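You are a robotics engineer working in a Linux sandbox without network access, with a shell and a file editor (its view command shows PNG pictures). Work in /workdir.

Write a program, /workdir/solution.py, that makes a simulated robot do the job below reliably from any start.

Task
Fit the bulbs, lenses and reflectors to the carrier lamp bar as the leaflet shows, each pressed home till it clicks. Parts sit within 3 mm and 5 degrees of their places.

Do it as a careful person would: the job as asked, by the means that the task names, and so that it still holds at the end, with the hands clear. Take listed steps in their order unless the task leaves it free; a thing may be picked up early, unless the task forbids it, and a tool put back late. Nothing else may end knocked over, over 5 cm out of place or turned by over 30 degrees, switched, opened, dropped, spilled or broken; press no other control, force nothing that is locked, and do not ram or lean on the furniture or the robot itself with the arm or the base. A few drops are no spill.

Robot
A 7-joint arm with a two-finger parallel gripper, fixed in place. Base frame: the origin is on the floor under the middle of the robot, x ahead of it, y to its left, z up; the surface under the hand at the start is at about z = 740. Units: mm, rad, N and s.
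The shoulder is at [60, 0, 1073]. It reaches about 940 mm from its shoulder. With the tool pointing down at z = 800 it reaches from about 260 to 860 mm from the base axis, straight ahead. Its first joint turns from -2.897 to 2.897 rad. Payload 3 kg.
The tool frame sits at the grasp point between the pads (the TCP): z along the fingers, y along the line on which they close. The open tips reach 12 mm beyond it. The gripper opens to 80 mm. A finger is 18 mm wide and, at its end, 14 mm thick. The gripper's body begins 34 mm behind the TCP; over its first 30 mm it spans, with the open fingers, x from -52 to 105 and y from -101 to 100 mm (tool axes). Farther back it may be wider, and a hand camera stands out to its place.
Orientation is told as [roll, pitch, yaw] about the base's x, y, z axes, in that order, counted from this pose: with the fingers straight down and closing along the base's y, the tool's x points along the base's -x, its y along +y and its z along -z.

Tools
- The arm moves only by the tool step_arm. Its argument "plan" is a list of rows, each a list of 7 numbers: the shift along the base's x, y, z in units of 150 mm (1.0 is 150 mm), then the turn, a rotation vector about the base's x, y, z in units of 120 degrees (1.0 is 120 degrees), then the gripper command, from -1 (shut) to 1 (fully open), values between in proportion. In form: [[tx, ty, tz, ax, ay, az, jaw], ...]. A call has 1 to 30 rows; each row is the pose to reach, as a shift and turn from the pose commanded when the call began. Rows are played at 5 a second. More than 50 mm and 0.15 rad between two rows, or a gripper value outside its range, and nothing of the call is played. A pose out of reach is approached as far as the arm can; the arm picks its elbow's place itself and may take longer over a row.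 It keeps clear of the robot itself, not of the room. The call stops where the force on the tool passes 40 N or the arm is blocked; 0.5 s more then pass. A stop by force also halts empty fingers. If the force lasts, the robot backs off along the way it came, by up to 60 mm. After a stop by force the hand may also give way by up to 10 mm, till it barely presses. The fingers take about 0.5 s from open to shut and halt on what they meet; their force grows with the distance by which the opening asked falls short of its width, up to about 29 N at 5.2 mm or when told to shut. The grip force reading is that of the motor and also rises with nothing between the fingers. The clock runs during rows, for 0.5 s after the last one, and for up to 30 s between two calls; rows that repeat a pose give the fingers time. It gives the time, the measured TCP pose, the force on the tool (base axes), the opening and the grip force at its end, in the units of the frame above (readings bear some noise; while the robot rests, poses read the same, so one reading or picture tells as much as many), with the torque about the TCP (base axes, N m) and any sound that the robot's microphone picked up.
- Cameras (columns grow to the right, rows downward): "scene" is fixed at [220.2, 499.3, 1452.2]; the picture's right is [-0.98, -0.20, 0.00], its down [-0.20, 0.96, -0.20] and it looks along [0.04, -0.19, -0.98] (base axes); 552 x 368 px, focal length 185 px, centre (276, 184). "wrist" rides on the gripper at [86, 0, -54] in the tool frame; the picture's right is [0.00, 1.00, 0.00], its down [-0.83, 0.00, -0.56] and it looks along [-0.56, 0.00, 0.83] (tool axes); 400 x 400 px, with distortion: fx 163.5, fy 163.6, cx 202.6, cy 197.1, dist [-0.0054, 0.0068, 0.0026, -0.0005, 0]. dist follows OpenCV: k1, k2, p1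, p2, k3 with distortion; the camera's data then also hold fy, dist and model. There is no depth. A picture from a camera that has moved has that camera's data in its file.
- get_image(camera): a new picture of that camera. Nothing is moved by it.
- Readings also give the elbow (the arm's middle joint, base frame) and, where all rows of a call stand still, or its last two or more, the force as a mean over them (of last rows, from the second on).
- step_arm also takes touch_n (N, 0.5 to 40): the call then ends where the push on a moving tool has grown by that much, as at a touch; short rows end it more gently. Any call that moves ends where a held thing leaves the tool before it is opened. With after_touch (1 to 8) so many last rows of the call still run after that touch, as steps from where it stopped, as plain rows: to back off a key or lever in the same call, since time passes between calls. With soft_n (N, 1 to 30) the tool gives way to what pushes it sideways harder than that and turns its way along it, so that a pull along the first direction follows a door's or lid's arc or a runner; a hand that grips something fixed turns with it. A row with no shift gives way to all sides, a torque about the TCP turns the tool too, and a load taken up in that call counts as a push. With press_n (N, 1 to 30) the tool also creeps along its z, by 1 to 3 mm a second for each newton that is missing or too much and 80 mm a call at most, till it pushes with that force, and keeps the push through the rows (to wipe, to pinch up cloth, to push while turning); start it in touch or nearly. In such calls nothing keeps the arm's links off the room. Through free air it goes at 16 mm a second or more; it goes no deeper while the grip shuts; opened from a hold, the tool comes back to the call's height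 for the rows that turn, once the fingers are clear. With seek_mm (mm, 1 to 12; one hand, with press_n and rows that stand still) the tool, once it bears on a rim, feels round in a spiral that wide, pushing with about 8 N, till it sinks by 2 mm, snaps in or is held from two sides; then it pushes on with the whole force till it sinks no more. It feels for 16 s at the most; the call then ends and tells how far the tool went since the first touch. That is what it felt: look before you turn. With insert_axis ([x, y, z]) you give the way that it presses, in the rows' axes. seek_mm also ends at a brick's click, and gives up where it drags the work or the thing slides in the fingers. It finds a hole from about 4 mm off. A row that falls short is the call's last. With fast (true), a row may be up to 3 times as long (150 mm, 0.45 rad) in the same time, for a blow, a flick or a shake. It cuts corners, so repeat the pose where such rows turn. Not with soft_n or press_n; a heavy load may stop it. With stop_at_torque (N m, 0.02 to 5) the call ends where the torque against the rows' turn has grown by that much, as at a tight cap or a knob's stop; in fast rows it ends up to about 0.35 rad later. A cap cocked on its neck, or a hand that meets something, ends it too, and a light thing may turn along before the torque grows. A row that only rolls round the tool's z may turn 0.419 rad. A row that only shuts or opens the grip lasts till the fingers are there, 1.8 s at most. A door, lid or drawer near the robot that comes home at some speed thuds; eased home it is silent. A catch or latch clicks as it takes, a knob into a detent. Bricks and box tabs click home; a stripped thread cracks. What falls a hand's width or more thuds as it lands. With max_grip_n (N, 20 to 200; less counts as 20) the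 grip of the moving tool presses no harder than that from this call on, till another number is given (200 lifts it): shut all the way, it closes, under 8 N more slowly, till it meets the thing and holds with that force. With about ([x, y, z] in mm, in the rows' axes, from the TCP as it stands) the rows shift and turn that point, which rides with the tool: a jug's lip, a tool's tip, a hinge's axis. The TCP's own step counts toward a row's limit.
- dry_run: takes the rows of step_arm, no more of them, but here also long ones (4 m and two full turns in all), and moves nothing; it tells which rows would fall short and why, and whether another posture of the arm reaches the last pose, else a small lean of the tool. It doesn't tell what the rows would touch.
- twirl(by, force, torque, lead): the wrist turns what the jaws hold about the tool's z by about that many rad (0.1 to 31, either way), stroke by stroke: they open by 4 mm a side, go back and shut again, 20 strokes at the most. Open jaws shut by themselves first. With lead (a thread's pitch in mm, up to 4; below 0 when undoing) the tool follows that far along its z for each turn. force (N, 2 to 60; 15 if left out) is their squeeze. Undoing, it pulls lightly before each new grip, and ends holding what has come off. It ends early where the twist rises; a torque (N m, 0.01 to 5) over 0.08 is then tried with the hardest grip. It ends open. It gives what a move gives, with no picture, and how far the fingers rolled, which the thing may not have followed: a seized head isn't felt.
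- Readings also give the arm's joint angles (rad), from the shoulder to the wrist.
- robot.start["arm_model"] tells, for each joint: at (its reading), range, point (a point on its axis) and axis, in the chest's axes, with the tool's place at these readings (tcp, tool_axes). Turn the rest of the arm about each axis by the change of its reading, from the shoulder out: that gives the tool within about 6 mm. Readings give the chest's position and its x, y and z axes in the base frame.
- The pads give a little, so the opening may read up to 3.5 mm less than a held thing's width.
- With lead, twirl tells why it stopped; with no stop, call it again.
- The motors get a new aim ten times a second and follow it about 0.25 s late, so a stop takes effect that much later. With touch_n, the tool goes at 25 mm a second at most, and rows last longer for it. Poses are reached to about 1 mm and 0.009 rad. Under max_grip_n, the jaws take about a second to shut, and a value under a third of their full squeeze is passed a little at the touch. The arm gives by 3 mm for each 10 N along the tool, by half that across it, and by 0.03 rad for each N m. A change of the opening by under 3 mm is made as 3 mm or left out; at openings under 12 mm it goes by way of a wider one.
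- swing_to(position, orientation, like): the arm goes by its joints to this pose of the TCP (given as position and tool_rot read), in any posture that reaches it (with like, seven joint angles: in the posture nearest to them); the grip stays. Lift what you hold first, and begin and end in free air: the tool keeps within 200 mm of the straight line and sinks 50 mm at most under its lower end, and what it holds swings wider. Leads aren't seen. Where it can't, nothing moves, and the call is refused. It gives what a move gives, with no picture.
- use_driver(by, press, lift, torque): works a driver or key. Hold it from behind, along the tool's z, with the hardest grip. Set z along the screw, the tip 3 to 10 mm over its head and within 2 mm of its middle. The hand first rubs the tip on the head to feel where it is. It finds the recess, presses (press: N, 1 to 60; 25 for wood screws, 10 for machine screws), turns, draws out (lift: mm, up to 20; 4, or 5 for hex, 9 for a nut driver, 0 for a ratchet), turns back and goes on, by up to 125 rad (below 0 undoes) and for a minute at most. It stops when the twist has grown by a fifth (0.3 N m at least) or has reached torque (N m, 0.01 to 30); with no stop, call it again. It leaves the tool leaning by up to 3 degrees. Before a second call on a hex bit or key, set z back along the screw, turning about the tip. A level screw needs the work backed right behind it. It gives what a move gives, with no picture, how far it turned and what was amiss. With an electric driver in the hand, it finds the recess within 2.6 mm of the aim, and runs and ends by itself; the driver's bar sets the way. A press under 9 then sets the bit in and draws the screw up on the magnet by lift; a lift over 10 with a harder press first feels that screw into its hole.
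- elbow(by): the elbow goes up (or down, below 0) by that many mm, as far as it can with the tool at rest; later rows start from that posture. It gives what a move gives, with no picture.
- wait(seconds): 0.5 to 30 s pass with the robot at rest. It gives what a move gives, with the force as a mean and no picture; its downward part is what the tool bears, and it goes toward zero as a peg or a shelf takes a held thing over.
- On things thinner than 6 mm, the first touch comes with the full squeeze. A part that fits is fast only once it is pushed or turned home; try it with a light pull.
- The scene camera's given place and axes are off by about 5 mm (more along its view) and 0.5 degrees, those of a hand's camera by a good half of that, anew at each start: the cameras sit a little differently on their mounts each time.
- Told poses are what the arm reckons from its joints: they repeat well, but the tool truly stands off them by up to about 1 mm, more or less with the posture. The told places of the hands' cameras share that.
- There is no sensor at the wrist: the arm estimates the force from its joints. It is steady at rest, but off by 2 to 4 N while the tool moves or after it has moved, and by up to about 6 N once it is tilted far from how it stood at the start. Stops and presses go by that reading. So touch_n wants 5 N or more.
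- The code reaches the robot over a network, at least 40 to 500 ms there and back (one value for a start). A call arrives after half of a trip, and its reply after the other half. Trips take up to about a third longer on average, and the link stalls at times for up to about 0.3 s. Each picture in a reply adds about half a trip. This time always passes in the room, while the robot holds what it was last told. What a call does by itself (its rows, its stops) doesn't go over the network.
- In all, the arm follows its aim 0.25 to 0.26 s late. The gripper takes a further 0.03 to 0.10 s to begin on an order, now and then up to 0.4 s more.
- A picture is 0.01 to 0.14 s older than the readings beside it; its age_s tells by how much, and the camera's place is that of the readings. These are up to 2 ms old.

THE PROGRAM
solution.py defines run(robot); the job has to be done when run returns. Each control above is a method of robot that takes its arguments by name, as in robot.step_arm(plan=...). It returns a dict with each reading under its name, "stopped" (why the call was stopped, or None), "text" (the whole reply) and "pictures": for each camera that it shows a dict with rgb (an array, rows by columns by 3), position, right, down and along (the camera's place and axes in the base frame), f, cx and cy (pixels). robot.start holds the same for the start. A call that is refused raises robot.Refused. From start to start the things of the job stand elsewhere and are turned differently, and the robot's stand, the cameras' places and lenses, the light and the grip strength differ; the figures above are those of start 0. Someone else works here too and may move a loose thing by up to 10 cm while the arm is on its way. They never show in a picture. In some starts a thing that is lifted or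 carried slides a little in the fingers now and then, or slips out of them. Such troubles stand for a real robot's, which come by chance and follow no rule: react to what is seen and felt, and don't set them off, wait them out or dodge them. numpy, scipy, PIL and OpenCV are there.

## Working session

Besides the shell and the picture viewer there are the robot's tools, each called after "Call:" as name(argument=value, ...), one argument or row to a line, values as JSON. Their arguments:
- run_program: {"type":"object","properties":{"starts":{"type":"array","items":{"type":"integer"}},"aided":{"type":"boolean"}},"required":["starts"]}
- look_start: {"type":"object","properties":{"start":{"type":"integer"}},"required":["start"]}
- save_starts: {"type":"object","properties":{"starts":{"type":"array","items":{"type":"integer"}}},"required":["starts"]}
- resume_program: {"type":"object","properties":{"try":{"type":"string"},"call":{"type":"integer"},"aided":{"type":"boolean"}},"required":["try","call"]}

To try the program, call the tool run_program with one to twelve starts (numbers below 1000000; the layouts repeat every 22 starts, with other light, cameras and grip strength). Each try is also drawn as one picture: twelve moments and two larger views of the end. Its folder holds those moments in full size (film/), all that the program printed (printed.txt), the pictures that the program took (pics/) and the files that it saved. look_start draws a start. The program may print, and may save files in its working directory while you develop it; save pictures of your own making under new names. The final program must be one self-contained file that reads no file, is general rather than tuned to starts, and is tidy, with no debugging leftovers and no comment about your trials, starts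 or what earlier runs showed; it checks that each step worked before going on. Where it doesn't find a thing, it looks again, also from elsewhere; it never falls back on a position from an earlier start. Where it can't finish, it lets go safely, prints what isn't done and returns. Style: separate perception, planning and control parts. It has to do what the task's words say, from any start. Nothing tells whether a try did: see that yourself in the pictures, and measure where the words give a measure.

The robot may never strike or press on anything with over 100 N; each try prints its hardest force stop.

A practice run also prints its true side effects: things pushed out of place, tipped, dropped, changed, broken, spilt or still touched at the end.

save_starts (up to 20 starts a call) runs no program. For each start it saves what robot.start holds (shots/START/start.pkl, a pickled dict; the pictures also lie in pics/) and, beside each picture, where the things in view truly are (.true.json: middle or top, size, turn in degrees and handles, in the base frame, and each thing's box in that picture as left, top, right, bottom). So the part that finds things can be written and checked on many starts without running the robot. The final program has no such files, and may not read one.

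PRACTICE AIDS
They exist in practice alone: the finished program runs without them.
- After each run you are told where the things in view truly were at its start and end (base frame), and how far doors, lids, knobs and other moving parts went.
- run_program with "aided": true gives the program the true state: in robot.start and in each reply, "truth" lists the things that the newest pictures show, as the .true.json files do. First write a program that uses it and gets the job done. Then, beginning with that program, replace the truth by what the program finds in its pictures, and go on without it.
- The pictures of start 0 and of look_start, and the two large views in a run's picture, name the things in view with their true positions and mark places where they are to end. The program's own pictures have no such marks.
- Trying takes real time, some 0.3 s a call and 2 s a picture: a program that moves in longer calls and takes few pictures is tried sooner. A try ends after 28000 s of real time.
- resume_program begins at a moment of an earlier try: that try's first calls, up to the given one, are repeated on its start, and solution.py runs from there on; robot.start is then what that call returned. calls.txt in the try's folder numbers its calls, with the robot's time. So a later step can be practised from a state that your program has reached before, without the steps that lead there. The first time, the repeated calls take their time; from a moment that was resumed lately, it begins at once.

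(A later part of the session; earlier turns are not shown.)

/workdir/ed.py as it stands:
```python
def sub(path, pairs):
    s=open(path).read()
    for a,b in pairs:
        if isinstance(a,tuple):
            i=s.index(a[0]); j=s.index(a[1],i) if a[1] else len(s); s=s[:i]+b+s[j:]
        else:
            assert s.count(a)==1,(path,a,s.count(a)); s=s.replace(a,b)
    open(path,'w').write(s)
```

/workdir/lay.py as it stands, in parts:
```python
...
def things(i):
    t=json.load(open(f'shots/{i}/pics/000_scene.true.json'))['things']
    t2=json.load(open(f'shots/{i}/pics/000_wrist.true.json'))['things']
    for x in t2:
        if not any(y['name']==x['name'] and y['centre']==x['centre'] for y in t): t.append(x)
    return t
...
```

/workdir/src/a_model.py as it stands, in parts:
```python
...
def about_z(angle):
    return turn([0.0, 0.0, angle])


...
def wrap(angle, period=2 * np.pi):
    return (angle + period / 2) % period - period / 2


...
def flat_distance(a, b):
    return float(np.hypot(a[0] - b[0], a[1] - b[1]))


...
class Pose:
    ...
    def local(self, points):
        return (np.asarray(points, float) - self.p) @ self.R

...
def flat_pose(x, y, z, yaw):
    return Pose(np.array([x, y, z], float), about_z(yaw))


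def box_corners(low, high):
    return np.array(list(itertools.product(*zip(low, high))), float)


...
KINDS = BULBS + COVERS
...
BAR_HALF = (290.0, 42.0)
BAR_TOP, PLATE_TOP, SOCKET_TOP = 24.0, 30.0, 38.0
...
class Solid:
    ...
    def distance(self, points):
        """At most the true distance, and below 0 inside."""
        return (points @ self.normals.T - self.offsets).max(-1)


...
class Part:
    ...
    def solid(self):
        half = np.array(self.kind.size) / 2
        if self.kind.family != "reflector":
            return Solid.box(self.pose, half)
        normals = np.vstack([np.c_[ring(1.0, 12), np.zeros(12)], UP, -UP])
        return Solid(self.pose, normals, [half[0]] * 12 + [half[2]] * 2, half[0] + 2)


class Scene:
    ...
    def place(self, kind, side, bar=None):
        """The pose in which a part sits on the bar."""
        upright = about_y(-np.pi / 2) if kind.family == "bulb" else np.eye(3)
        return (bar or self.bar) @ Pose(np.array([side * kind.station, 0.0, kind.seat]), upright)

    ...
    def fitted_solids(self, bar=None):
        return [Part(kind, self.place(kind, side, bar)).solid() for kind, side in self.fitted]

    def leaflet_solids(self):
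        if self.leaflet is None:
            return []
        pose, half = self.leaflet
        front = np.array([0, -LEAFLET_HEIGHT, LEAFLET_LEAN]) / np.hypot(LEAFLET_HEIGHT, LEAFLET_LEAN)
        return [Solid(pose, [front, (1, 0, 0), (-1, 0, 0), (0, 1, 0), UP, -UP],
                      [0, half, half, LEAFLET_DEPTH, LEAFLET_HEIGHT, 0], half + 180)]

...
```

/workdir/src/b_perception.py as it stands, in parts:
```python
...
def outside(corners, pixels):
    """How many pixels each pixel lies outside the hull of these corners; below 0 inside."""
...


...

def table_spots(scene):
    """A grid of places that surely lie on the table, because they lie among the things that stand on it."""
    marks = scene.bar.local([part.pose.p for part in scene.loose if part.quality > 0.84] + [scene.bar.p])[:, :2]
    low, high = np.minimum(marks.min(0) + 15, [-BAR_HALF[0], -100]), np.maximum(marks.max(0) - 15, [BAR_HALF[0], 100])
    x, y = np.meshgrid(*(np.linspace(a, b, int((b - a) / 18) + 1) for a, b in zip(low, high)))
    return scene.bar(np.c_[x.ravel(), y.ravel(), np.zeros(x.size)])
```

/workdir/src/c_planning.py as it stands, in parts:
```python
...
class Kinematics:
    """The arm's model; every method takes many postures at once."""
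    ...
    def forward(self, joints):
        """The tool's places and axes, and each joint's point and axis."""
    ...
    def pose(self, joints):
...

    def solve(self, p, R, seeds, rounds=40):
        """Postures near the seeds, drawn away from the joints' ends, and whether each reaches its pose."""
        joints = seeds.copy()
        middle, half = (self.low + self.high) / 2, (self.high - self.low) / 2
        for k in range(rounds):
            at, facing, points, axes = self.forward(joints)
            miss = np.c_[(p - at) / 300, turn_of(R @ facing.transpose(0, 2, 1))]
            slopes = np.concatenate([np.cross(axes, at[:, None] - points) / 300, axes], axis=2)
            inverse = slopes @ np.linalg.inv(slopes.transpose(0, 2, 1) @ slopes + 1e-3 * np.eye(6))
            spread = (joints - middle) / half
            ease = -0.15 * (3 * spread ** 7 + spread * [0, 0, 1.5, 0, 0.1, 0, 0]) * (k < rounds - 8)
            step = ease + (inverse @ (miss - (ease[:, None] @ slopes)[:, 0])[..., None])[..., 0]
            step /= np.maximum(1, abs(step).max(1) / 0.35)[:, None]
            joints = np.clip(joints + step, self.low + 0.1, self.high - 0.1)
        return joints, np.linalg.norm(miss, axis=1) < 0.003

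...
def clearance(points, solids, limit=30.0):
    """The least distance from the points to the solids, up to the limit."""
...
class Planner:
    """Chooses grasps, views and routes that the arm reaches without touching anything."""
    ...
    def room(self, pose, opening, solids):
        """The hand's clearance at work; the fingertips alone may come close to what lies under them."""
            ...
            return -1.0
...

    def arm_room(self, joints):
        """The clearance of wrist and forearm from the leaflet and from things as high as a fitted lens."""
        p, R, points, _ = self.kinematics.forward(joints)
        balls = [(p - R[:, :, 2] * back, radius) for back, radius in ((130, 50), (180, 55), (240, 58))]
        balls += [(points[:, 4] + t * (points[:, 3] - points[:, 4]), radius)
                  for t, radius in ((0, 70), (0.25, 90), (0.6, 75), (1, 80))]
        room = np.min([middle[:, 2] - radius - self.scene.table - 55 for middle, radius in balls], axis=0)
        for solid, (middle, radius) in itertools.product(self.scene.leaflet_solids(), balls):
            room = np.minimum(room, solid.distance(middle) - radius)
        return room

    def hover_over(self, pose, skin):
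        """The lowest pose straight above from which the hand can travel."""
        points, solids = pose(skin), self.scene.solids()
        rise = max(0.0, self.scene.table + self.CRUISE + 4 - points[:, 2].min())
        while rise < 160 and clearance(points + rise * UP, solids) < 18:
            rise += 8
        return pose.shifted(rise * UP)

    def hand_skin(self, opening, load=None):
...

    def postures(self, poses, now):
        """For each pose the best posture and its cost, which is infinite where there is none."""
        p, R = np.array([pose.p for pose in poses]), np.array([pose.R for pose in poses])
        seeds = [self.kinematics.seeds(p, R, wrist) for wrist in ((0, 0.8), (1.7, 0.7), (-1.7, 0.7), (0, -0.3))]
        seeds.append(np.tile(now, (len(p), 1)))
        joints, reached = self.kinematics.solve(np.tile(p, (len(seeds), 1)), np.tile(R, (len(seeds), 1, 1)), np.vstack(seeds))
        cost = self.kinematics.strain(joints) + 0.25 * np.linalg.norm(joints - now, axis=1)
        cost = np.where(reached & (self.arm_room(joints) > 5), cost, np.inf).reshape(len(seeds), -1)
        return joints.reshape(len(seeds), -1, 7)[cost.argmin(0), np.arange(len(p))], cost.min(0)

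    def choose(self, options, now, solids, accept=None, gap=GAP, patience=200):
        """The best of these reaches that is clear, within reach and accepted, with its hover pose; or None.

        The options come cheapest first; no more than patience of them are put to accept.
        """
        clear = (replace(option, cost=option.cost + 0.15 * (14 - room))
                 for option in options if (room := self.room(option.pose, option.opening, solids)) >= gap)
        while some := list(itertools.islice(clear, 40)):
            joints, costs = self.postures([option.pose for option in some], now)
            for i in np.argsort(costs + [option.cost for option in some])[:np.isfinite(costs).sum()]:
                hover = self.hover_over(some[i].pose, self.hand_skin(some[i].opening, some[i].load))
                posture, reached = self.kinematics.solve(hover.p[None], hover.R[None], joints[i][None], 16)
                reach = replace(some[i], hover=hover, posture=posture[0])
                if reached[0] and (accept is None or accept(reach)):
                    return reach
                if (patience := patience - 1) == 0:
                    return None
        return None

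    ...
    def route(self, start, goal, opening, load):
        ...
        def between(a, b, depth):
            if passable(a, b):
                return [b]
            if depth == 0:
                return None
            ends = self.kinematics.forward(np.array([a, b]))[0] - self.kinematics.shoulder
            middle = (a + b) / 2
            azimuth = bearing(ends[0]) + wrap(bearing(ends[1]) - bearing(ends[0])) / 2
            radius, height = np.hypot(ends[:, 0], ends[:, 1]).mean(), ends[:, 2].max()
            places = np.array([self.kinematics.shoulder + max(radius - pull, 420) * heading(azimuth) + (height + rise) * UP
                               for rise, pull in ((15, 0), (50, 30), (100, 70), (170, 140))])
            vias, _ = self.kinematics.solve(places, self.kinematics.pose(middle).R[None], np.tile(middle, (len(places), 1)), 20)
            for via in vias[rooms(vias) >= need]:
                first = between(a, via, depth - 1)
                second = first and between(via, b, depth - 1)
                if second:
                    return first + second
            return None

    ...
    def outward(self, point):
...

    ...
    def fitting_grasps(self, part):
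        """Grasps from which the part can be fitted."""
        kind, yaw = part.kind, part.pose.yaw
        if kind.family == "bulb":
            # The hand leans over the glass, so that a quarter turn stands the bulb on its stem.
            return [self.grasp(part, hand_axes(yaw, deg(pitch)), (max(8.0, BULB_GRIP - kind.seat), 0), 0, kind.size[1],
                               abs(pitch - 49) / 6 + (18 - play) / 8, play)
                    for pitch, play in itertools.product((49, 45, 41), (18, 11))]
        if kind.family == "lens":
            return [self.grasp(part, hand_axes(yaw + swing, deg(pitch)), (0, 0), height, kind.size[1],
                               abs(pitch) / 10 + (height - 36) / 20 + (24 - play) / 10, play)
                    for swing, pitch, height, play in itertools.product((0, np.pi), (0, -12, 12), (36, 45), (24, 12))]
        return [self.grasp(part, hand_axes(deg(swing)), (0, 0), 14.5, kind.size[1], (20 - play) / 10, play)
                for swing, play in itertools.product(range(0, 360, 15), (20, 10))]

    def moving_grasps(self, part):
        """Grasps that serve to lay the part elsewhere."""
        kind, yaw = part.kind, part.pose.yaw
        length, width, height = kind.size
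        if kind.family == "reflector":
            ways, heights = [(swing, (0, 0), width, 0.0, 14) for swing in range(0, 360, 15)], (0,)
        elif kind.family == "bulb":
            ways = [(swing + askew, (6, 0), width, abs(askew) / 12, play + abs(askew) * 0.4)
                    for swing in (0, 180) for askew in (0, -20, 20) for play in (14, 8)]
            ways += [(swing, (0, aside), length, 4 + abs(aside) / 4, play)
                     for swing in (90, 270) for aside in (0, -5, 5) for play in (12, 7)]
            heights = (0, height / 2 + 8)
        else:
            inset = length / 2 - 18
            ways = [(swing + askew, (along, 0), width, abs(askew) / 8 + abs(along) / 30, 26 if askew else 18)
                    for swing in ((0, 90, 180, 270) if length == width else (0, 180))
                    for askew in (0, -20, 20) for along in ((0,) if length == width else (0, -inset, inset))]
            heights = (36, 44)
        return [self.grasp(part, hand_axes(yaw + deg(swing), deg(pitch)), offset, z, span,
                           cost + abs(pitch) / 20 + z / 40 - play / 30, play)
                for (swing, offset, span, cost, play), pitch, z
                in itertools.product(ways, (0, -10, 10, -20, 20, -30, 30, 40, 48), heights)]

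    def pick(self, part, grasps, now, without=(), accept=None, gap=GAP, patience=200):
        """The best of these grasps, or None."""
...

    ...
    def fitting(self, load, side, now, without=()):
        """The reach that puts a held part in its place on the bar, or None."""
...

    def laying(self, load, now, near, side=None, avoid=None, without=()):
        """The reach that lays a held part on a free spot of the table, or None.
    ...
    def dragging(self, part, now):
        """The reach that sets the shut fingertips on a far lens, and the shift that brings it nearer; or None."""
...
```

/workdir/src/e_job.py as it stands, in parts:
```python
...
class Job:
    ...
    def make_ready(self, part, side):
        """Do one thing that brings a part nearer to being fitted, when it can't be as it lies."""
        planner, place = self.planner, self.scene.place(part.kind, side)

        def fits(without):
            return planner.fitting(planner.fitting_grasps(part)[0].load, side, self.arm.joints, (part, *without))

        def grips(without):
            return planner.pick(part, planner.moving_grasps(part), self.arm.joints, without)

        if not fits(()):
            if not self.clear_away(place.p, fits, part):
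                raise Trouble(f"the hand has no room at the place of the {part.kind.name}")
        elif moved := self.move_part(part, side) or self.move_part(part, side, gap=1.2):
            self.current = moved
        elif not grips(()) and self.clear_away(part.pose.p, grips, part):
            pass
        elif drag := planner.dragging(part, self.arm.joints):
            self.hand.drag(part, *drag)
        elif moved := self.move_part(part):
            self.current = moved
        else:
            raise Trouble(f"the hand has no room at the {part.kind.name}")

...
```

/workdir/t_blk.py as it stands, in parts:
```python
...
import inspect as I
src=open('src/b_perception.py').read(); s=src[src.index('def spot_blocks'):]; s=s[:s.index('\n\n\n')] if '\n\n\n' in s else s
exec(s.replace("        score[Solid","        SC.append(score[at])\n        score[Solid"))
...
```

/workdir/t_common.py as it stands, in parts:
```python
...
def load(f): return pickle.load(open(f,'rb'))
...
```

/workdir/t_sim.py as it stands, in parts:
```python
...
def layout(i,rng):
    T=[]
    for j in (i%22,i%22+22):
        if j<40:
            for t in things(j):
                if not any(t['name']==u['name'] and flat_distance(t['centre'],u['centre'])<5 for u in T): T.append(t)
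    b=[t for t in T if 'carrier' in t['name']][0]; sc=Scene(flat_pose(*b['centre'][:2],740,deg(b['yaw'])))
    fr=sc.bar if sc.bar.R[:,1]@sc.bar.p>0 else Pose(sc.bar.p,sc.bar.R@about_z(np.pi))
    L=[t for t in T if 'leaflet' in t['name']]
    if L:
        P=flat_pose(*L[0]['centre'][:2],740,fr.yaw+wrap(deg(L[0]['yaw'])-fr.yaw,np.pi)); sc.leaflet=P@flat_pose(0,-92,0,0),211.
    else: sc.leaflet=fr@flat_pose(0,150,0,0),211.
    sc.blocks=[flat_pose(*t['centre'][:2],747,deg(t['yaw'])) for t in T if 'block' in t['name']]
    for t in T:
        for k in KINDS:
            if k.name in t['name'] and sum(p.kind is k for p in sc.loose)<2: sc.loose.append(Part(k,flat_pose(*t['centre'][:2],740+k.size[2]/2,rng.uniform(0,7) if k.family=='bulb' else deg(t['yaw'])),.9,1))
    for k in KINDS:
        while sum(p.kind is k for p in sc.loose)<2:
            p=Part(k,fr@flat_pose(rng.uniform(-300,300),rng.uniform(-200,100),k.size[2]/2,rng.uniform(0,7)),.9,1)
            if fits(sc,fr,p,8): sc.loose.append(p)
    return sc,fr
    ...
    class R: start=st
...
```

```bash
cd /workdir; export OMP_NUM_THREADS=1 OPENBLAS_NUM_THREADS=1; python - <<'E'
from ed import sub
sub('src/c_planning.py',[
('''        """The clearance of wrist and forearm from the leaflet and from things as high as a fitted lens."""''','''        """The clearance of wrist and forearm from the low things on the table, and from the tall ones."""'''),
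(('''        room = np.min([middle[:, 2] - radius''','''    def hover_over'''),'''        middles, radii = np.array([middle for middle, _ in balls]), np.array([[radius] for _, radius in balls])
        lenses = [part.solid() for part in self.scene.loose if part.kind.family == "lens"]
        distances = [solid.distance(middles) for solid in self.scene.leaflet_solids() + self.scene.fitted_solids() + lenses]
        return (np.min(distances + [middles[..., 2] - self.scene.table - SOCKET_TOP], axis=0) - radii).min(0)

'''),
('abs(pitch - 49) / 6','abs(pitch - 45) / 6'),('(49, 45, 41)','(45, 41, 49)'),
])
sub('src/e_job.py',[('elif drag := planner.dragging(part, self.arm.joints):','elif drag := part.kind.family == "lens" and planner.dragging(part, self.arm.joints):')])
E
timeout 570 python t_sim.py 'range(22)'
```

```text
0 v-194 st0.0  mab| mlb| msb| mab| mlb| NOROUTE msb| mal||| mal|||  11s
1 v-252 st0.0 | mlb| msb| mab| mlb| msb|||||| mrr|  10s
2 v-280 st0.0  mab| mlb| msb| mab|| msb|||||||  8s
3 v-188 st2.0  mab| mlb| msb|| mlb| msb||| mrr|| drag mrl||  13s
4 v-194 st0.0  mab| mlb|| mab| mlb| msb|||||||  9s
5 v-183 st0.0  mal mab| mlb| msb| mab| mlb| msb|||||| mrr|  17s
6 v-181 st0.0 | mlb| msb|| mlb|||| mrr||| mrr|  10s
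7 v-187 st0.0 | mlb| msb| mab| mlb| FAIL the right small bulb could not be fitted at [ 54. -68.   7.] r515 ['right small bulb: the hand has no room at the small bulb'] 43s
8 v-172 st0.0  mab| mlb| msb| mab| mlb||||||||  11s
9 v-182 st0.0  mab| mlb| msb| mab|| msb|||||||  8s
10 v-193 st0.0  mab| mlb| msb| mab|| msb|||| FAIL the right amber lens could not be fitted at [207. 205.  25.] r940 ['right amber lens: the hand has no room at the amber lens'] 27s
11 v-177 st0.0  mab| mlb| msb| mab|| msb|||| mal|| mrr|  12s
12 v-205 st0.0  mab| mlb| msb| mab| FAIL the right large bulb could not be fitted at [139. 195.  10.] r910 ['left large bulb: the hand has no room at the large bulb', 'right large bulb: the hand has no room at the large bulb'] 38s
13 v-197 st0.0 || msb| mab| mlb|| mal|||| drag| mrr|  10s
14 v-191 st0.0  mab| mlb| msb|| mlb|||| mrr| drag|||  11s
15 v-201 st0.0  mab|| msb| mab|| msb|||||||  8s
16 v-193 st0.0  mab| mlb| msb| mab||||| mrr||||  8s
17 v-194 st0.0  mab| mlb|| mab| mlb| msb|||||| mrr|  12s
18 v-215 st0.0 | mlb| msb|| mlb||| mrl|||||  8s
19 v-179 st0.0  mab|| msb|| mlb| msb||| mrr||| mrr|  10s
20 v-205 st0.0  mab| mlb| msb|| mlb| msb|||||||  11s
21 v-192 st0.0  mab| mlb| msb| mab| mlb| mrl msb|||||||  14s
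```

```bash
cd /workdir; export OMP_NUM_THREADS=1 OPENBLAS_NUM_THREADS=1; cat > t_dbg.py <<'E'
from t_sim import *
for seed in range(22):
    sc,fr=layout(seed,np.random.default_rng(seed))
    real=[t for j in (seed,seed+22) if j<40 for t in things(j)]
    print(seed,'bar r%.0f'%flat_distance(sc.bar.p,[0,0]),'v0 %.0f'%fr.local([0,0,0])[1],' '.join('%s%s%s r%.0f'%('' if any(flat_distance(t['centre'],p.pose.p)<5 for t in real) else '*',p.kind.name[0]+p.kind.family[0],tuple(int(x) for x in fr.local(p.pose.p)[:2]),flat_distance(p.pose.p,[0,0])) for p in sc.loose if flat_distance(p.pose.p,[0,0])>840 or fr.local(p.pose.p)[1]<-212 or not any(flat_distance(t['centre'],p.pose.p)<5 for t in real)))
E
python t_dbg.py; python - <<'E'
from lay import things
for i in (10,32,12,34,1,2):
    print(i,[(t['name'],[round(x) for x in t['centre'][:2]],t['yaw']) for t in things(i)])
E
```

```text
0 bar r602 v0 -583 al(-321, 144) r866 al(287, 248) r842
1 bar r636 v0 -633 sb(-120, -234) r437 lb(-22, -263) r379 ab(282, -266) r430 rr(-356, 139) r877
2 bar r656 v0 -641 sb(87, -252) r392 sb(24, -270) r388 rr(-131, -295) r439 rl(-331, -246) r614 rr(509, -231) r551
3 bar r738 v0 -735 sb(-261, 97) r856 rr(-380, 92) r885 rl(261, 107) r904 al(359, -3) r846
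4 bar r654 v0 -634 rr(420, -6) r855 *sb(-13, -70) r582
5 bar r629 v0 -615 rr(319, 195) r928
6 bar r725 v0 -724 rr(330, 96) r879
7 bar r586 v0 -583 
8 bar r580 v0 -570 
9 bar r641 v0 -633 al(452, 21) r856
10 bar r690 v0 -683 al(207, 204) r940 ab(200, 117) r855
11 bar r655 v0 -626 rr(374, 112) r932
12 bar r690 v0 -683 lb(138, 195) r910 rr(-280, -219) r497 rl(412, 79) r919
13 bar r633 v0 -633 ab(70, -212) r427 al(-287, 171) r855 rl(429, 215) r951
14 bar r685 v0 -683 rl(438, 5) r844 al(270, 183) r924
15 bar r634 v0 -634 rl(94, -215) r428
16 bar r657 v0 -651 rr(-411, 142) r856 al(410, 58) r869
17 bar r635 v0 -629 sb(-185, 235) r869 rr(-302, 235) r890
18 bar r660 v0 -655 sb(-19, -230) r430 ab(175, -217) r509 rl(431, 91) r908 *sb(-14, -163) r497
19 bar r674 v0 -673 rr(-460, 102) r878 rr(339, 99) r865
20 bar r604 v0 -600 ab(129, -219) r385 lb(277, -214) r438 *sb(-242, 95) r763
21 bar r637 v0 -636 
10 [('carrier lamp bar', [683, -100], -90.0), ('small bulb', [766, 192], -115.0), ('large bulb', [491, -108], 117.0), ('amber bulb', [605, -5], 91.0), ('small bulb', [753, -135], 34.0), ('large bulb', [770, 22], -168.0), ('round reflector', [485, 30], -148.0), ('red lens', [529, 224], -87.0), ('amber lens', [701, 303], 53.0), ('round reflector', [644, -457], -95.0), ('red lens', [475, -201], -76.0), ('amber lens', [888, -307], -19.0), ('bulb block', [553, 0], -90.0), ('bulb block', [553, -200], -90.0)]
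32 [('carrier lamp bar', [683, -100], -90.0), ('small bulb', [766, 192], -115.0), ('large bulb', [491, -108], 117.0), ('amber bulb', [605, -5], 91.0), ('small bulb', [753, -135], 34.0), ('large bulb', [770, 22], -168.0), ('amber bulb', [801, -300], -91.0), ('round reflector', [485, 30], -148.0), ('red lens', [529, 224], -87.0), ('amber lens', [701, 303], 53.0), ('round reflector', [644, -457], -95.0), ('red lens', [475, -201], -76.0), ('amber lens', [888, -307], -19.0), ('bulb block', [553, 0], -90.0), ('bulb block', [553, -200], -90.0)]
12 [('carrier lamp bar', [554, 412], -45.0), ('small bulb', [434, 666], -116.0), ('large bulb', [616, 69], -57.0), ('amber bulb', [534, 588], -165.0), ('small bulb', [463, 209], -27.0), ('large bulb', [790, 452], 75.0), ('amber bulb', [407, 279], 23.0), ('round reflector', [200, 455], 63.0), ('red lens', [258, 550], 30.0), ('amber lens', [246, 715], -113.0), ('round reflector', [718, 65], -36.0), ('red lens', [902, 177], 29.0), ('amber lens', [663, 157], -37.0), ('bulb block', [532, 250], -45.0)]
34 [('carrier lamp bar', [554, 412], -45.0), ('small bulb', [434, 666], -116.0), ('large bulb', [616, 69], -57.0), ('amber bulb', [534, 588], -165.0), ('small bulb', [463, 209], -27.0), ('large bulb', [790, 451], 75.0), ('amber bulb', [407, 279], 23.0), ('round reflector', [200, 455], 63.0), ('red lens', [258, 550], 30.0), ('amber lens', [247, 715], -113.0), ('round reflector', [718, 65], -36.0), ('red lens', [902, 176], 29.0), ('amber lens', [663, 157], -37.0), ('bulb block', [391, 391], -45.0), ('bulb block', [532, 250], -45.0)]
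1 [('carrier lamp bar', [398, 496], 136.0), ('small bulb', [149, 411], -115.0), ('large bulb', [199, 322], -106.0), ('amber bulb', [264, 488], 155.0), ('small bulb', [433, 298], 75.0), ('large bulb', [409, 350], -118.0), ('amber bulb', [416, 108], -149.0), ('round reflector', [238, 844], -47.0), ('red lens', [99, 512], -112.0), ('amber lens', [88, 673], -121.0), ('round reflector', [614, 172], -162.0), ('red lens', [589, 38], -127.0), ('amber lens', [772, 199], -67.0), ('bulb block', [356, 285], -45.0)]
2 [('carrier lamp bar', [382, 533], -48.0), ('small bulb', [253, 299], -25.0), ('large bulb', [161, 561], 150.0), ('amber bulb', [349, 374], -125.0), ('small bulb', [197, 334], -31.0), ('large bulb', [575, 144], -8.0), ('amber bulb', [323, 450], 45.0), ('round reflector', [75, 433], 4.0), ('red lens', [-23, 614], 56.0), ('amber lens', [28, 713], 69.0), ('round reflector', [551, 0], -24.0), ('red lens', [529, 228], 128.0), ('amber lens', [657, 218], -132.0), ('bulb block', [356, 285], -45.0), ('bulb block', [214, 426], -45.0)]
```

```bash
cd /workdir; export OMP_NUM_THREADS=1 OPENBLAS_NUM_THREADS=1; cat > t_fail.py <<'E'
from t_sim import *
def draw(sc,p,extra=[]):
    im=np.full((700,1200,3),200,np.uint8); fr=sc.bar if sc.bar.R[:,1]@sc.bar.p>0 else Pose(sc.bar.p,sc.bar.R@about_z(np.pi))
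    px=lambda P:(fr.local(P)[...,:2]*[1,-1]+[600,380]).astype(np.int32)
    def poly(P,c,f=True):
        h=cv2.convexHull(px(P)); cv2.fillPoly(im,[h],c) if f else cv2.polylines(im,[h],True,c,1)
    for s in sc.spots: cv2.circle(im,tuple(int(x) for x in px(s)),1,(150,150,150))
    poly(sc.bar(box_corners((-290,-42,0),(290,42,1))),(40,40,40))
    L,h=sc.leaflet; poly(L(box_corners((-h,0,0),(h,193,1))),(255,255,255))
    for b in sc.blocks: poly(b(box_corners((-68,-20,0),(68,20,1))),(80,130,170))
    for q in sc.loose+[Part(k,sc.place(k,s)) for k,s in sc.fitted]:
        poly(q.pose(np.vstack([q.kind.shell,*q.kind.cap])),dict(red=(0,0,200),amber=(0,150,255),white=(255,230,230))[q.kind.colour])
    cv2.circle(im,tuple(int(x) for x in px(p.pose.p)),45,(0,150,0),1)
    for r in (400,600,795,880): cv2.circle(im,tuple(int(x) for x in px(np.array([60.,0,0]))),r,(255,0,0),1)
    return im
if __name__=='__main__':
    ims=[cv2.resize(draw(*load('/tmp/fail%s.pkl'%s)[:2]),None,fx=.66,fy=.66,interpolation=cv2.INTER_AREA) for s in sys.argv[1:]]
    while len(ims)%2: ims.append(ims[0]*0)
    cv2.imwrite('v/a.png',np.vstack([np.hstack(ims[i:i+2]) for i in range(0,len(ims),2)]))
E
python t_fail.py 7 10 12
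```

```text
(no output)
```

View /workdir/v/a.png

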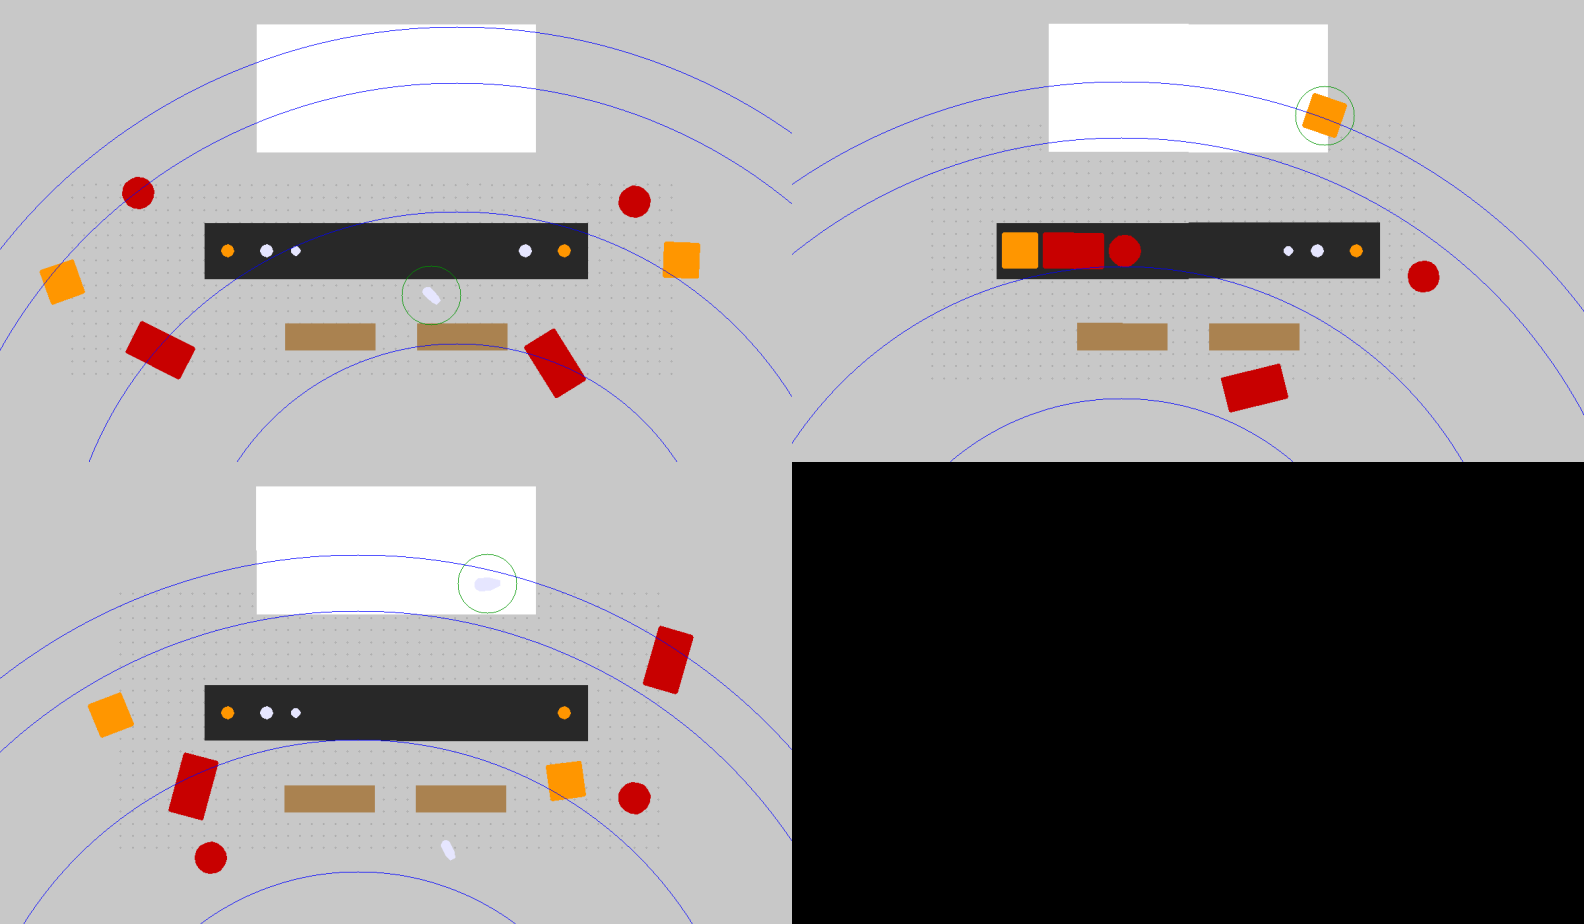

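```bash
cd /workdir; export OMP_NUM_THREADS=1 OPENBLAS_NUM_THREADS=1; grep -h "= survey" runs/01[34]_*/log.txt | cut -c1-130; python - <<'E'
from t_sim import *
sc,q,r,op,ld=load('/tmp/nr0.pkl'); st=load('shots/0/start.pkl'); K=Kinematics(st); pl=Planner(K,sc)
print(q.round(2),r.posture.round(2),op,ld and ld.kind.name); a,b=K.pose(q),K.pose(r.posture); print(sc.bar.local(a.p).round(),a.R[:,2].round(2),sc.bar.local(b.p).round(),b.R[:,2].round(2))
E
```

```text
= survey bar [447.1, 447.2, 740.0] -45.0 mount [0.2, 5.3, 2.2] leaflet [578.0, 573.0, 740.0] 212 blocks 2 [('large bulb', 0.94), (
= survey bar [382.4, 533.0, 739.8] -48.3 mount [-1.5, 0.1, -2.8] leaflet [517.0, 571.0, 740.0] 211 blocks 4 [('large bulb', 0.9), 
= survey bar [306.5, 517.9, 738.6] -45.0 mount [1.7, 2.2, -0.7] leaflet [383.0, 642.0, 739.0] 211 blocks 2 [('small bulb', 0.81), 
= survey bar [398.0, 495.9, 739.8] 136.4 mount [-1.0, 3.9, 2.4] leaflet [501.0, 591.0, 740.0] 210 blocks 3 [('small bulb', 0.91), 
= survey bar [683.2, -101.1, 739.6] -90.1 mount [1.3, -0.5, -4.9] leaflet [812.0, -6.0, 740.0] 213 blocks 3 [('small bulb', 0.95),
= survey bar [558.1, 483.0, 740.1] -44.4 mount [0.0, -0.7, 0.1] leaflet [651.0, 642.0, 740.0] 211 blocks 3 [('amber lens', 0.98), 
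= survey bar [561.1, 335.4, 740.0] -45.0 mount [2.4, 1.0, -3.8] leaflet [696.0, 400.0, 740.0] 215 blocks 2 [('large bulb', 0.93), 
= survey bar [533.3, 332.8, 739.8] -45.7 mount [-0.4, 0.2, -3.9] leaflet [674.0, 475.0, 740.0] 212 blocks 2 [('amber lens', 0.98),
= survey bar [480.8, 541.6, 740.0] -42.9 mount [0.5, 5.8, 2.5] leaflet [683.0, 588.0, 740.0] 211 blocks 2 [('red lens', 0.97), ('l
= survey bar [376.9, 447.4, 739.6] -45.0 mount [1.4, -1.1, -1.4] leaflet [539.0, 525.0, 740.0] 210 blocks 3 [('large bulb', 0.96),
= survey bar [472.8, 335.1, 739.7] -43.8 mount [-0.0, 1.5, 3.4] leaflet [548.0, 509.0, 740.0] 235 blocks 2 [('reflector', 0.94), (
= survey bar [518.7, 376.2, 739.7] -45.1 mount [-1.3, -0.2, -3.0] leaflet [563.0, 559.0, 740.0] 219 blocks 2 [('red lens', 0.96), 
[ 2.16  1.01 -1.01  2.41  0.88  0.02  0.67] [1.07 0.43 0.01 1.63 0.12 1.51 0.26] 19 None
[191.  -4. 102.] [ 0.7  -0.06 -0.71] [ -0.   5. 250.] [-0.31 -0.31 -0.9 ]
```

```bash
cd /workdir; export OMP_NUM_THREADS=1 OPENBLAS_NUM_THREADS=1; python - <<'E'
from t_sim import *
sc,q,r,op,ld=load('/tmp/nr0.pkl'); st=load('shots/0/start.pkl'); K=Kinematics(st); pl=Planner(K,sc)
skin,solids=pl.hand_skin(op,ld)[::2],sc.solids()
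J=np.linspace(q,r.posture,15); p,R,_,_=K.forward(J)
for j,at,f,ar in zip(J,p,R,pl.arm_room(J)):
    c=skin@f.T+at; print(sc.bar.local(at).round(),round(ar),round(clearance(c,solids)),round(c[:,2].min()-740))
print(K.low,K.high)
E
```

```text
[191.  -4. 102.] 76 19 73
[173.  -8.  63.] 49 -2 47
[151. -14.  32.] 39 -12 15
[126. -20.  10.] 43 -12 -7
[100. -25.  -3.] 34 -12 -19
[ 73. -28.  -7.] 33 -12 -22
[ 48. -29.  -2.] 38 -12 -17
[ 25. -28.  11.] 50 -12 -4
[  7. -25.  31.] 68 -8 16
[ -8. -21.  58.] 88 18 42
[-17. -15.  89.] 100 30 74
[-20.  -9. 125.] 126 30 110
[-19.  -3. 164.] 162 30 150
[-12.   2. 206.] 173 30 192
[ -0.   5. 250.] 188 30 236
[-2.86234 -1.72788 -2.86234  0.45    -2.86234 -0.57596 -3.64774] [2.86234 1.72788 2.86234 3.03687 2.86234 3.12414 2.07694]
```

```bash
cd /workdir; export OMP_NUM_THREADS=1 OPENBLAS_NUM_THREADS=1; python - <<'E'
from ed import sub
sub('src/c_planning.py',[
('''    def solve(self, p, R, seeds, rounds=40):
        """Postures near the seeds, drawn away from the joints' ends, and whether each reaches its pose."""''','''    def solve(self, p, R, seeds, easing=0):
        """Postures near the seeds and whether each reaches its pose; easing rounds draw them off the joints' ends."""'''),
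('for k in range(rounds):','for k in range(easing + 10):'),
('(k < rounds - 8)','(k < easing)'),
('''        joints, reached = self.kinematics.solve(np.tile(p, (len(seeds), 1)), np.tile(R, (len(seeds), 1, 1)), np.vstack(seeds))
''','''        joints, reached = self.kinematics.solve(np.vstack([p] * len(seeds)), np.vstack([R] * len(seeds)),
                                                np.vstack(seeds), easing=30)
'''),
('joints[i][None], 16)','joints[i][None], easing=6)'),
('np.tile(middle, (len(places), 1)), 20)','np.tile(middle, (len(places), 1)))'),
(('''        elif kind.family == "bulb":
            ways''','''            heights = (0, height / 2 + 8)'''),'''        elif kind.family == "bulb":
            # Pads that close askew turn the bulb as they meet it.
            ways = [(swing + askew, (along, 0), width, abs(askew) / 12 + (6 - along) / 6, play + abs(askew) * 0.35)
                    for swing in (0, 180) for askew in (0, -20, 20, -40, 40) for along in (6, 0) for play in (14, 8)]
            ways += [(swing + askew, (0, aside), length, 4 + abs(aside) / 4 + abs(askew) / 12, play)
                     for swing in (90, 270) for askew in (0, -25, 25) for aside in (0, -5, 5) for play in (12, 7)]
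'''),
])
sub('src/b_perception.py',[
(('def table_spots',None),'''def table_spots(scene):
    """A grid of places that surely lie on the table, because they lie among the things that stand on it."""
    marks = [part.pose.p for part in scene.loose if part.quality > 0.84]
    marks += list(scene.bar(box_corners((-BAR_HALF[0], -90, 0), (BAR_HALF[0], 90, 0))))
    x, y = np.meshgrid(np.arange(-600, 601, 18.0), np.arange(-400, 401, 18.0))
    spots = scene.bar(np.c_[x.ravel(), y.ravel(), np.zeros(x.size)])
    return spots[outside(np.array(marks)[:, :2], spots[:, :2]) < 0]
'''),
])
sub('t_sim.py',[
("    for k in KINDS:\n        while","    while min(sc.leaflet_solids()[0].distance(p.pose.p)-p.kind.size[0]/2 for p in sc.loose)<10: sc.leaflet=sc.leaflet[0]@flat_pose(0,10,0,0),211.\n    for k in KINDS:\n        while"),
("fr@flat_pose(0,150,0,0),211.","fr@flat_pose(rng.uniform(-100,100),rng.uniform(130,180),0,rng.uniform(-.15,.15)),211."),
])
E
timeout 570 python t_sim.py 'range(66)'
```

```text
0 v-202 st0.0  mab|| msb| mab||| mal||| mal|||  7s
1 v-266 st0.0 | mlb| msb| mab|| msb|||||| mrr|  9s
2 v-292 st0.0  mab| mlb| msb| mab|| msb|||||||  8s
3 v-184 st2.0  mab| mlb| msb|| mlb| msb||| mrr|| drag||  15s
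4 v-202 st0.0  mab| mlb|| mab|| msb|||||||  9s
5 v-184 st0.0  mab| mlb|| mab| mlb| msb| mal||||| FAIL the right reflector could not be fitted at [320. 196.   6.] r928 ['right reflector: the hand has no room at the reflector'] 32s
6 v-184 st0.0  mab| mlb| msb|| mlb|||| mrr||| mrr|  10s
7 v-184 st0.0  mab| mlb| msb| mab| mlb| msb|||||||  17s
8 v-184 st0.0  mab| mlb| msb| mab| mlb||||||||  11s
9 v-184 st0.0  mab| mlb| msb| mab| mlb| msb|||||||  15s
10 v-202 st0.0  mab| mlb| msb| mab| mlb| msb|||| mal|||  19s
11 v-184 st0.0  mab| mlb| msb| mab|| msb|||| mal|| mrr|  10s
12 v-202 st0.0  mab mab mab mab mab mab mab mab mab mab mab mab mab mab mab mab FAIL the left amber bulb could not be fitted at [-132.  124.   10.] r808  338s
13 v-202 st0.0  mab| mlb| msb| mab| mlb|||||| drag||  11s
14 v-202 st0.0 | mlb| msb|| mlb mlb|||| mrr| mal|||  45s
15 v-202 st0.0  mab|| msb| mab|||||||||  8s
16 v-202 st0.0  mab| mlb| msb| mab| mlb|||| mrr||||  9s
17 v-194 st0.0  mab| mlb|| mab| mlb| msb|||||| mrr|  12s
18 v-212 st0.0 | mlb| msb|| mlb| msb|| mrl|||||  9s
19 v-184 st0.0  mab| mlb| msb|| mlb|||| mrr||| mrr|  10s
20 v-202 st0.0  mab| mlb| msb| mab| mlb| msb|||||||  12s
21 v-202 st0.0  mab| mlb| msb| mab| mlb| msb|||||||  12s
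22 v-202 st0.0  mab| mlb| msb| mab| mlb| msb~ msb| mal||| mal|||  11s
23 v-266 st0.0 | mlb| msb| mab|| msb||||~|~|~~|  10s
24 v-292 st0.0  mab|||~||||~~|||||  6s
25 v-184 st2.0  mab|~~ mlb~~ mlb~| msb~ msb~| mab~ mab| mlb| msb|||~ mrr~|| drag||  27s
26 v-202 st0.0  mab| mlb| msb| mab|| msb||~|||||  10s
27 v-184 st0.0  mab| mlb|| mab| mlb~~~ mlb~ mlb~~ mlb| msb| mal||||| FAIL the right reflector could not be fitted at [320. 196.   6.] r928 ['right reflector: the hand has no room at the reflector'] 43s
28 v-184 st0.0 | mlb| msb~ msb|| mlb|~||~~| mrr~~ mrr||~~| mrr|  12s
29 v-184 st0.0  mab| mlb~ mlb| msb| mab| mlb| msb||~|||||  18s
30 v-184 st0.0  mab| mlb| msb~ msb| mab| mlb|~ msb||||~|||  12s
31 v-184 st0.0  mab| mlb~ mlb|~ msb| mab~ mab~ mab| mlb| msb|||||||  20s
32 v-202 st0.0  mab| mlb~~ mlb| msb| mab~|| msb|||| drag|||  31s
33 v-184 st0.0  mab|~ mlb||~ mab|| msb|||| mal|| mrr~ mrr|  10s
```

```bash
cd /workdir; export OMP_NUM_THREADS=1 OPENBLAS_NUM_THREADS=1; python t_fail.py 5 12; cat > t_dbg.py <<'E'
from t_sim import *
sc,p,q=load('/tmp/fail12.pkl'); st=load('shots/0/start.pkl'); K=Kinematics(st); pl=Planner(K,sc); fr=sc.bar
g=pl.pick(p,pl.moving_grasps(p),q)
f=pl.pick_to_fit
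def spy(part,side,now,without=(),leeway=np.inf):
    r=f(part,side,now,without,leeway); gs=pl.fitting_grasps(part)[0]
    print(fr.local(part.pose.p).round(),'r',round(flat_distance(part.pose.p,[60,0])),round(np.degrees(wrap(part.pose.yaw-pl.outward(part.pose.p)))),pl.room(gs.pose,gs.opening,sc.solids(without)),pl.postures([gs.pose],now)[1],bool(r)); return r
pl.pick_to_fit=spy
print([bool(pl.fitting(x.load,-1,q)) for x in pl.fitting_grasps(p)])
l=pl.laying(g.load,g.posture,p.pose.p,-1,None,(p,))
E
python t_dbg.py | head -30
```

```text
[True, True, True, True, True, True]
[-132.  122.   10.] r 766 30 14.0 [inf] False
[-114.  122.   10.] r 765 30 14.0 [inf] False
[-132.  122.   10.] r 766 0 14.0 [inf] False
[-150.  122.   10.] r 768 30 9.06675682618959 [inf] False
[-114.  122.   10.] r 765 0 14.0 [inf] False
[-96. 122.  10.] r 764 30 14.0 [inf] False
[-114.  122.   10.] r 765 60 7.379087919348649 [inf] False
[-150.  122.   10.] r 768 0 14.0 [inf] False
[-132.  122.   10.] r 766 -30 14.0 [inf] False
[-96. 122.  10.] r 764 60 8.76422125389081 [inf] False
[-96. 122.  10.] r 764 0 14.0 [inf] False
[-78. 122.  10.] r 763 30 14.0 [inf] False
[-114.  122.   10.] r 765 -30 14.0 [inf] False
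[-150.  122.   10.] r 768 -30 14.0 [inf] False
[-132.  122.   10.] r 766 -60 14.0 [inf] False
[-78. 122.  10.] r 763 60 9.107000415509447 [inf] False
[-78. 122.  10.] r 763 0 14.0 [inf] False
[-96. 122.  10.] r 764 -30 14.0 [inf] False
[-60. 122.  10.] r 763 30 14.0 [inf] False
[-114.  122.   10.] r 765 -60 14.0 [inf] False
[-150.  122.   10.] r 768 -60 14.0 [inf] False
[-60. 122.  10.] r 763 60 11.090166523904145 [inf] False
[-60. 122.  10.] r 763 0 14.0 [inf] False
[-78. 122.  10.] r 763 -30 14.0 [inf] False
[-42. 122.  10.] r 763 30 14.0 [inf] False
[-96. 122.  10.] r 764 -60 13.612953467741477 [inf] False
[-42. 122.  10.] r 763 60 13.111969217152705 [inf] False
[-132.  104.   10.] r 748 30 9.06675682618959 [inf] False
[-42. 122.  10.] r 763 0 14.0 [inf] False
```

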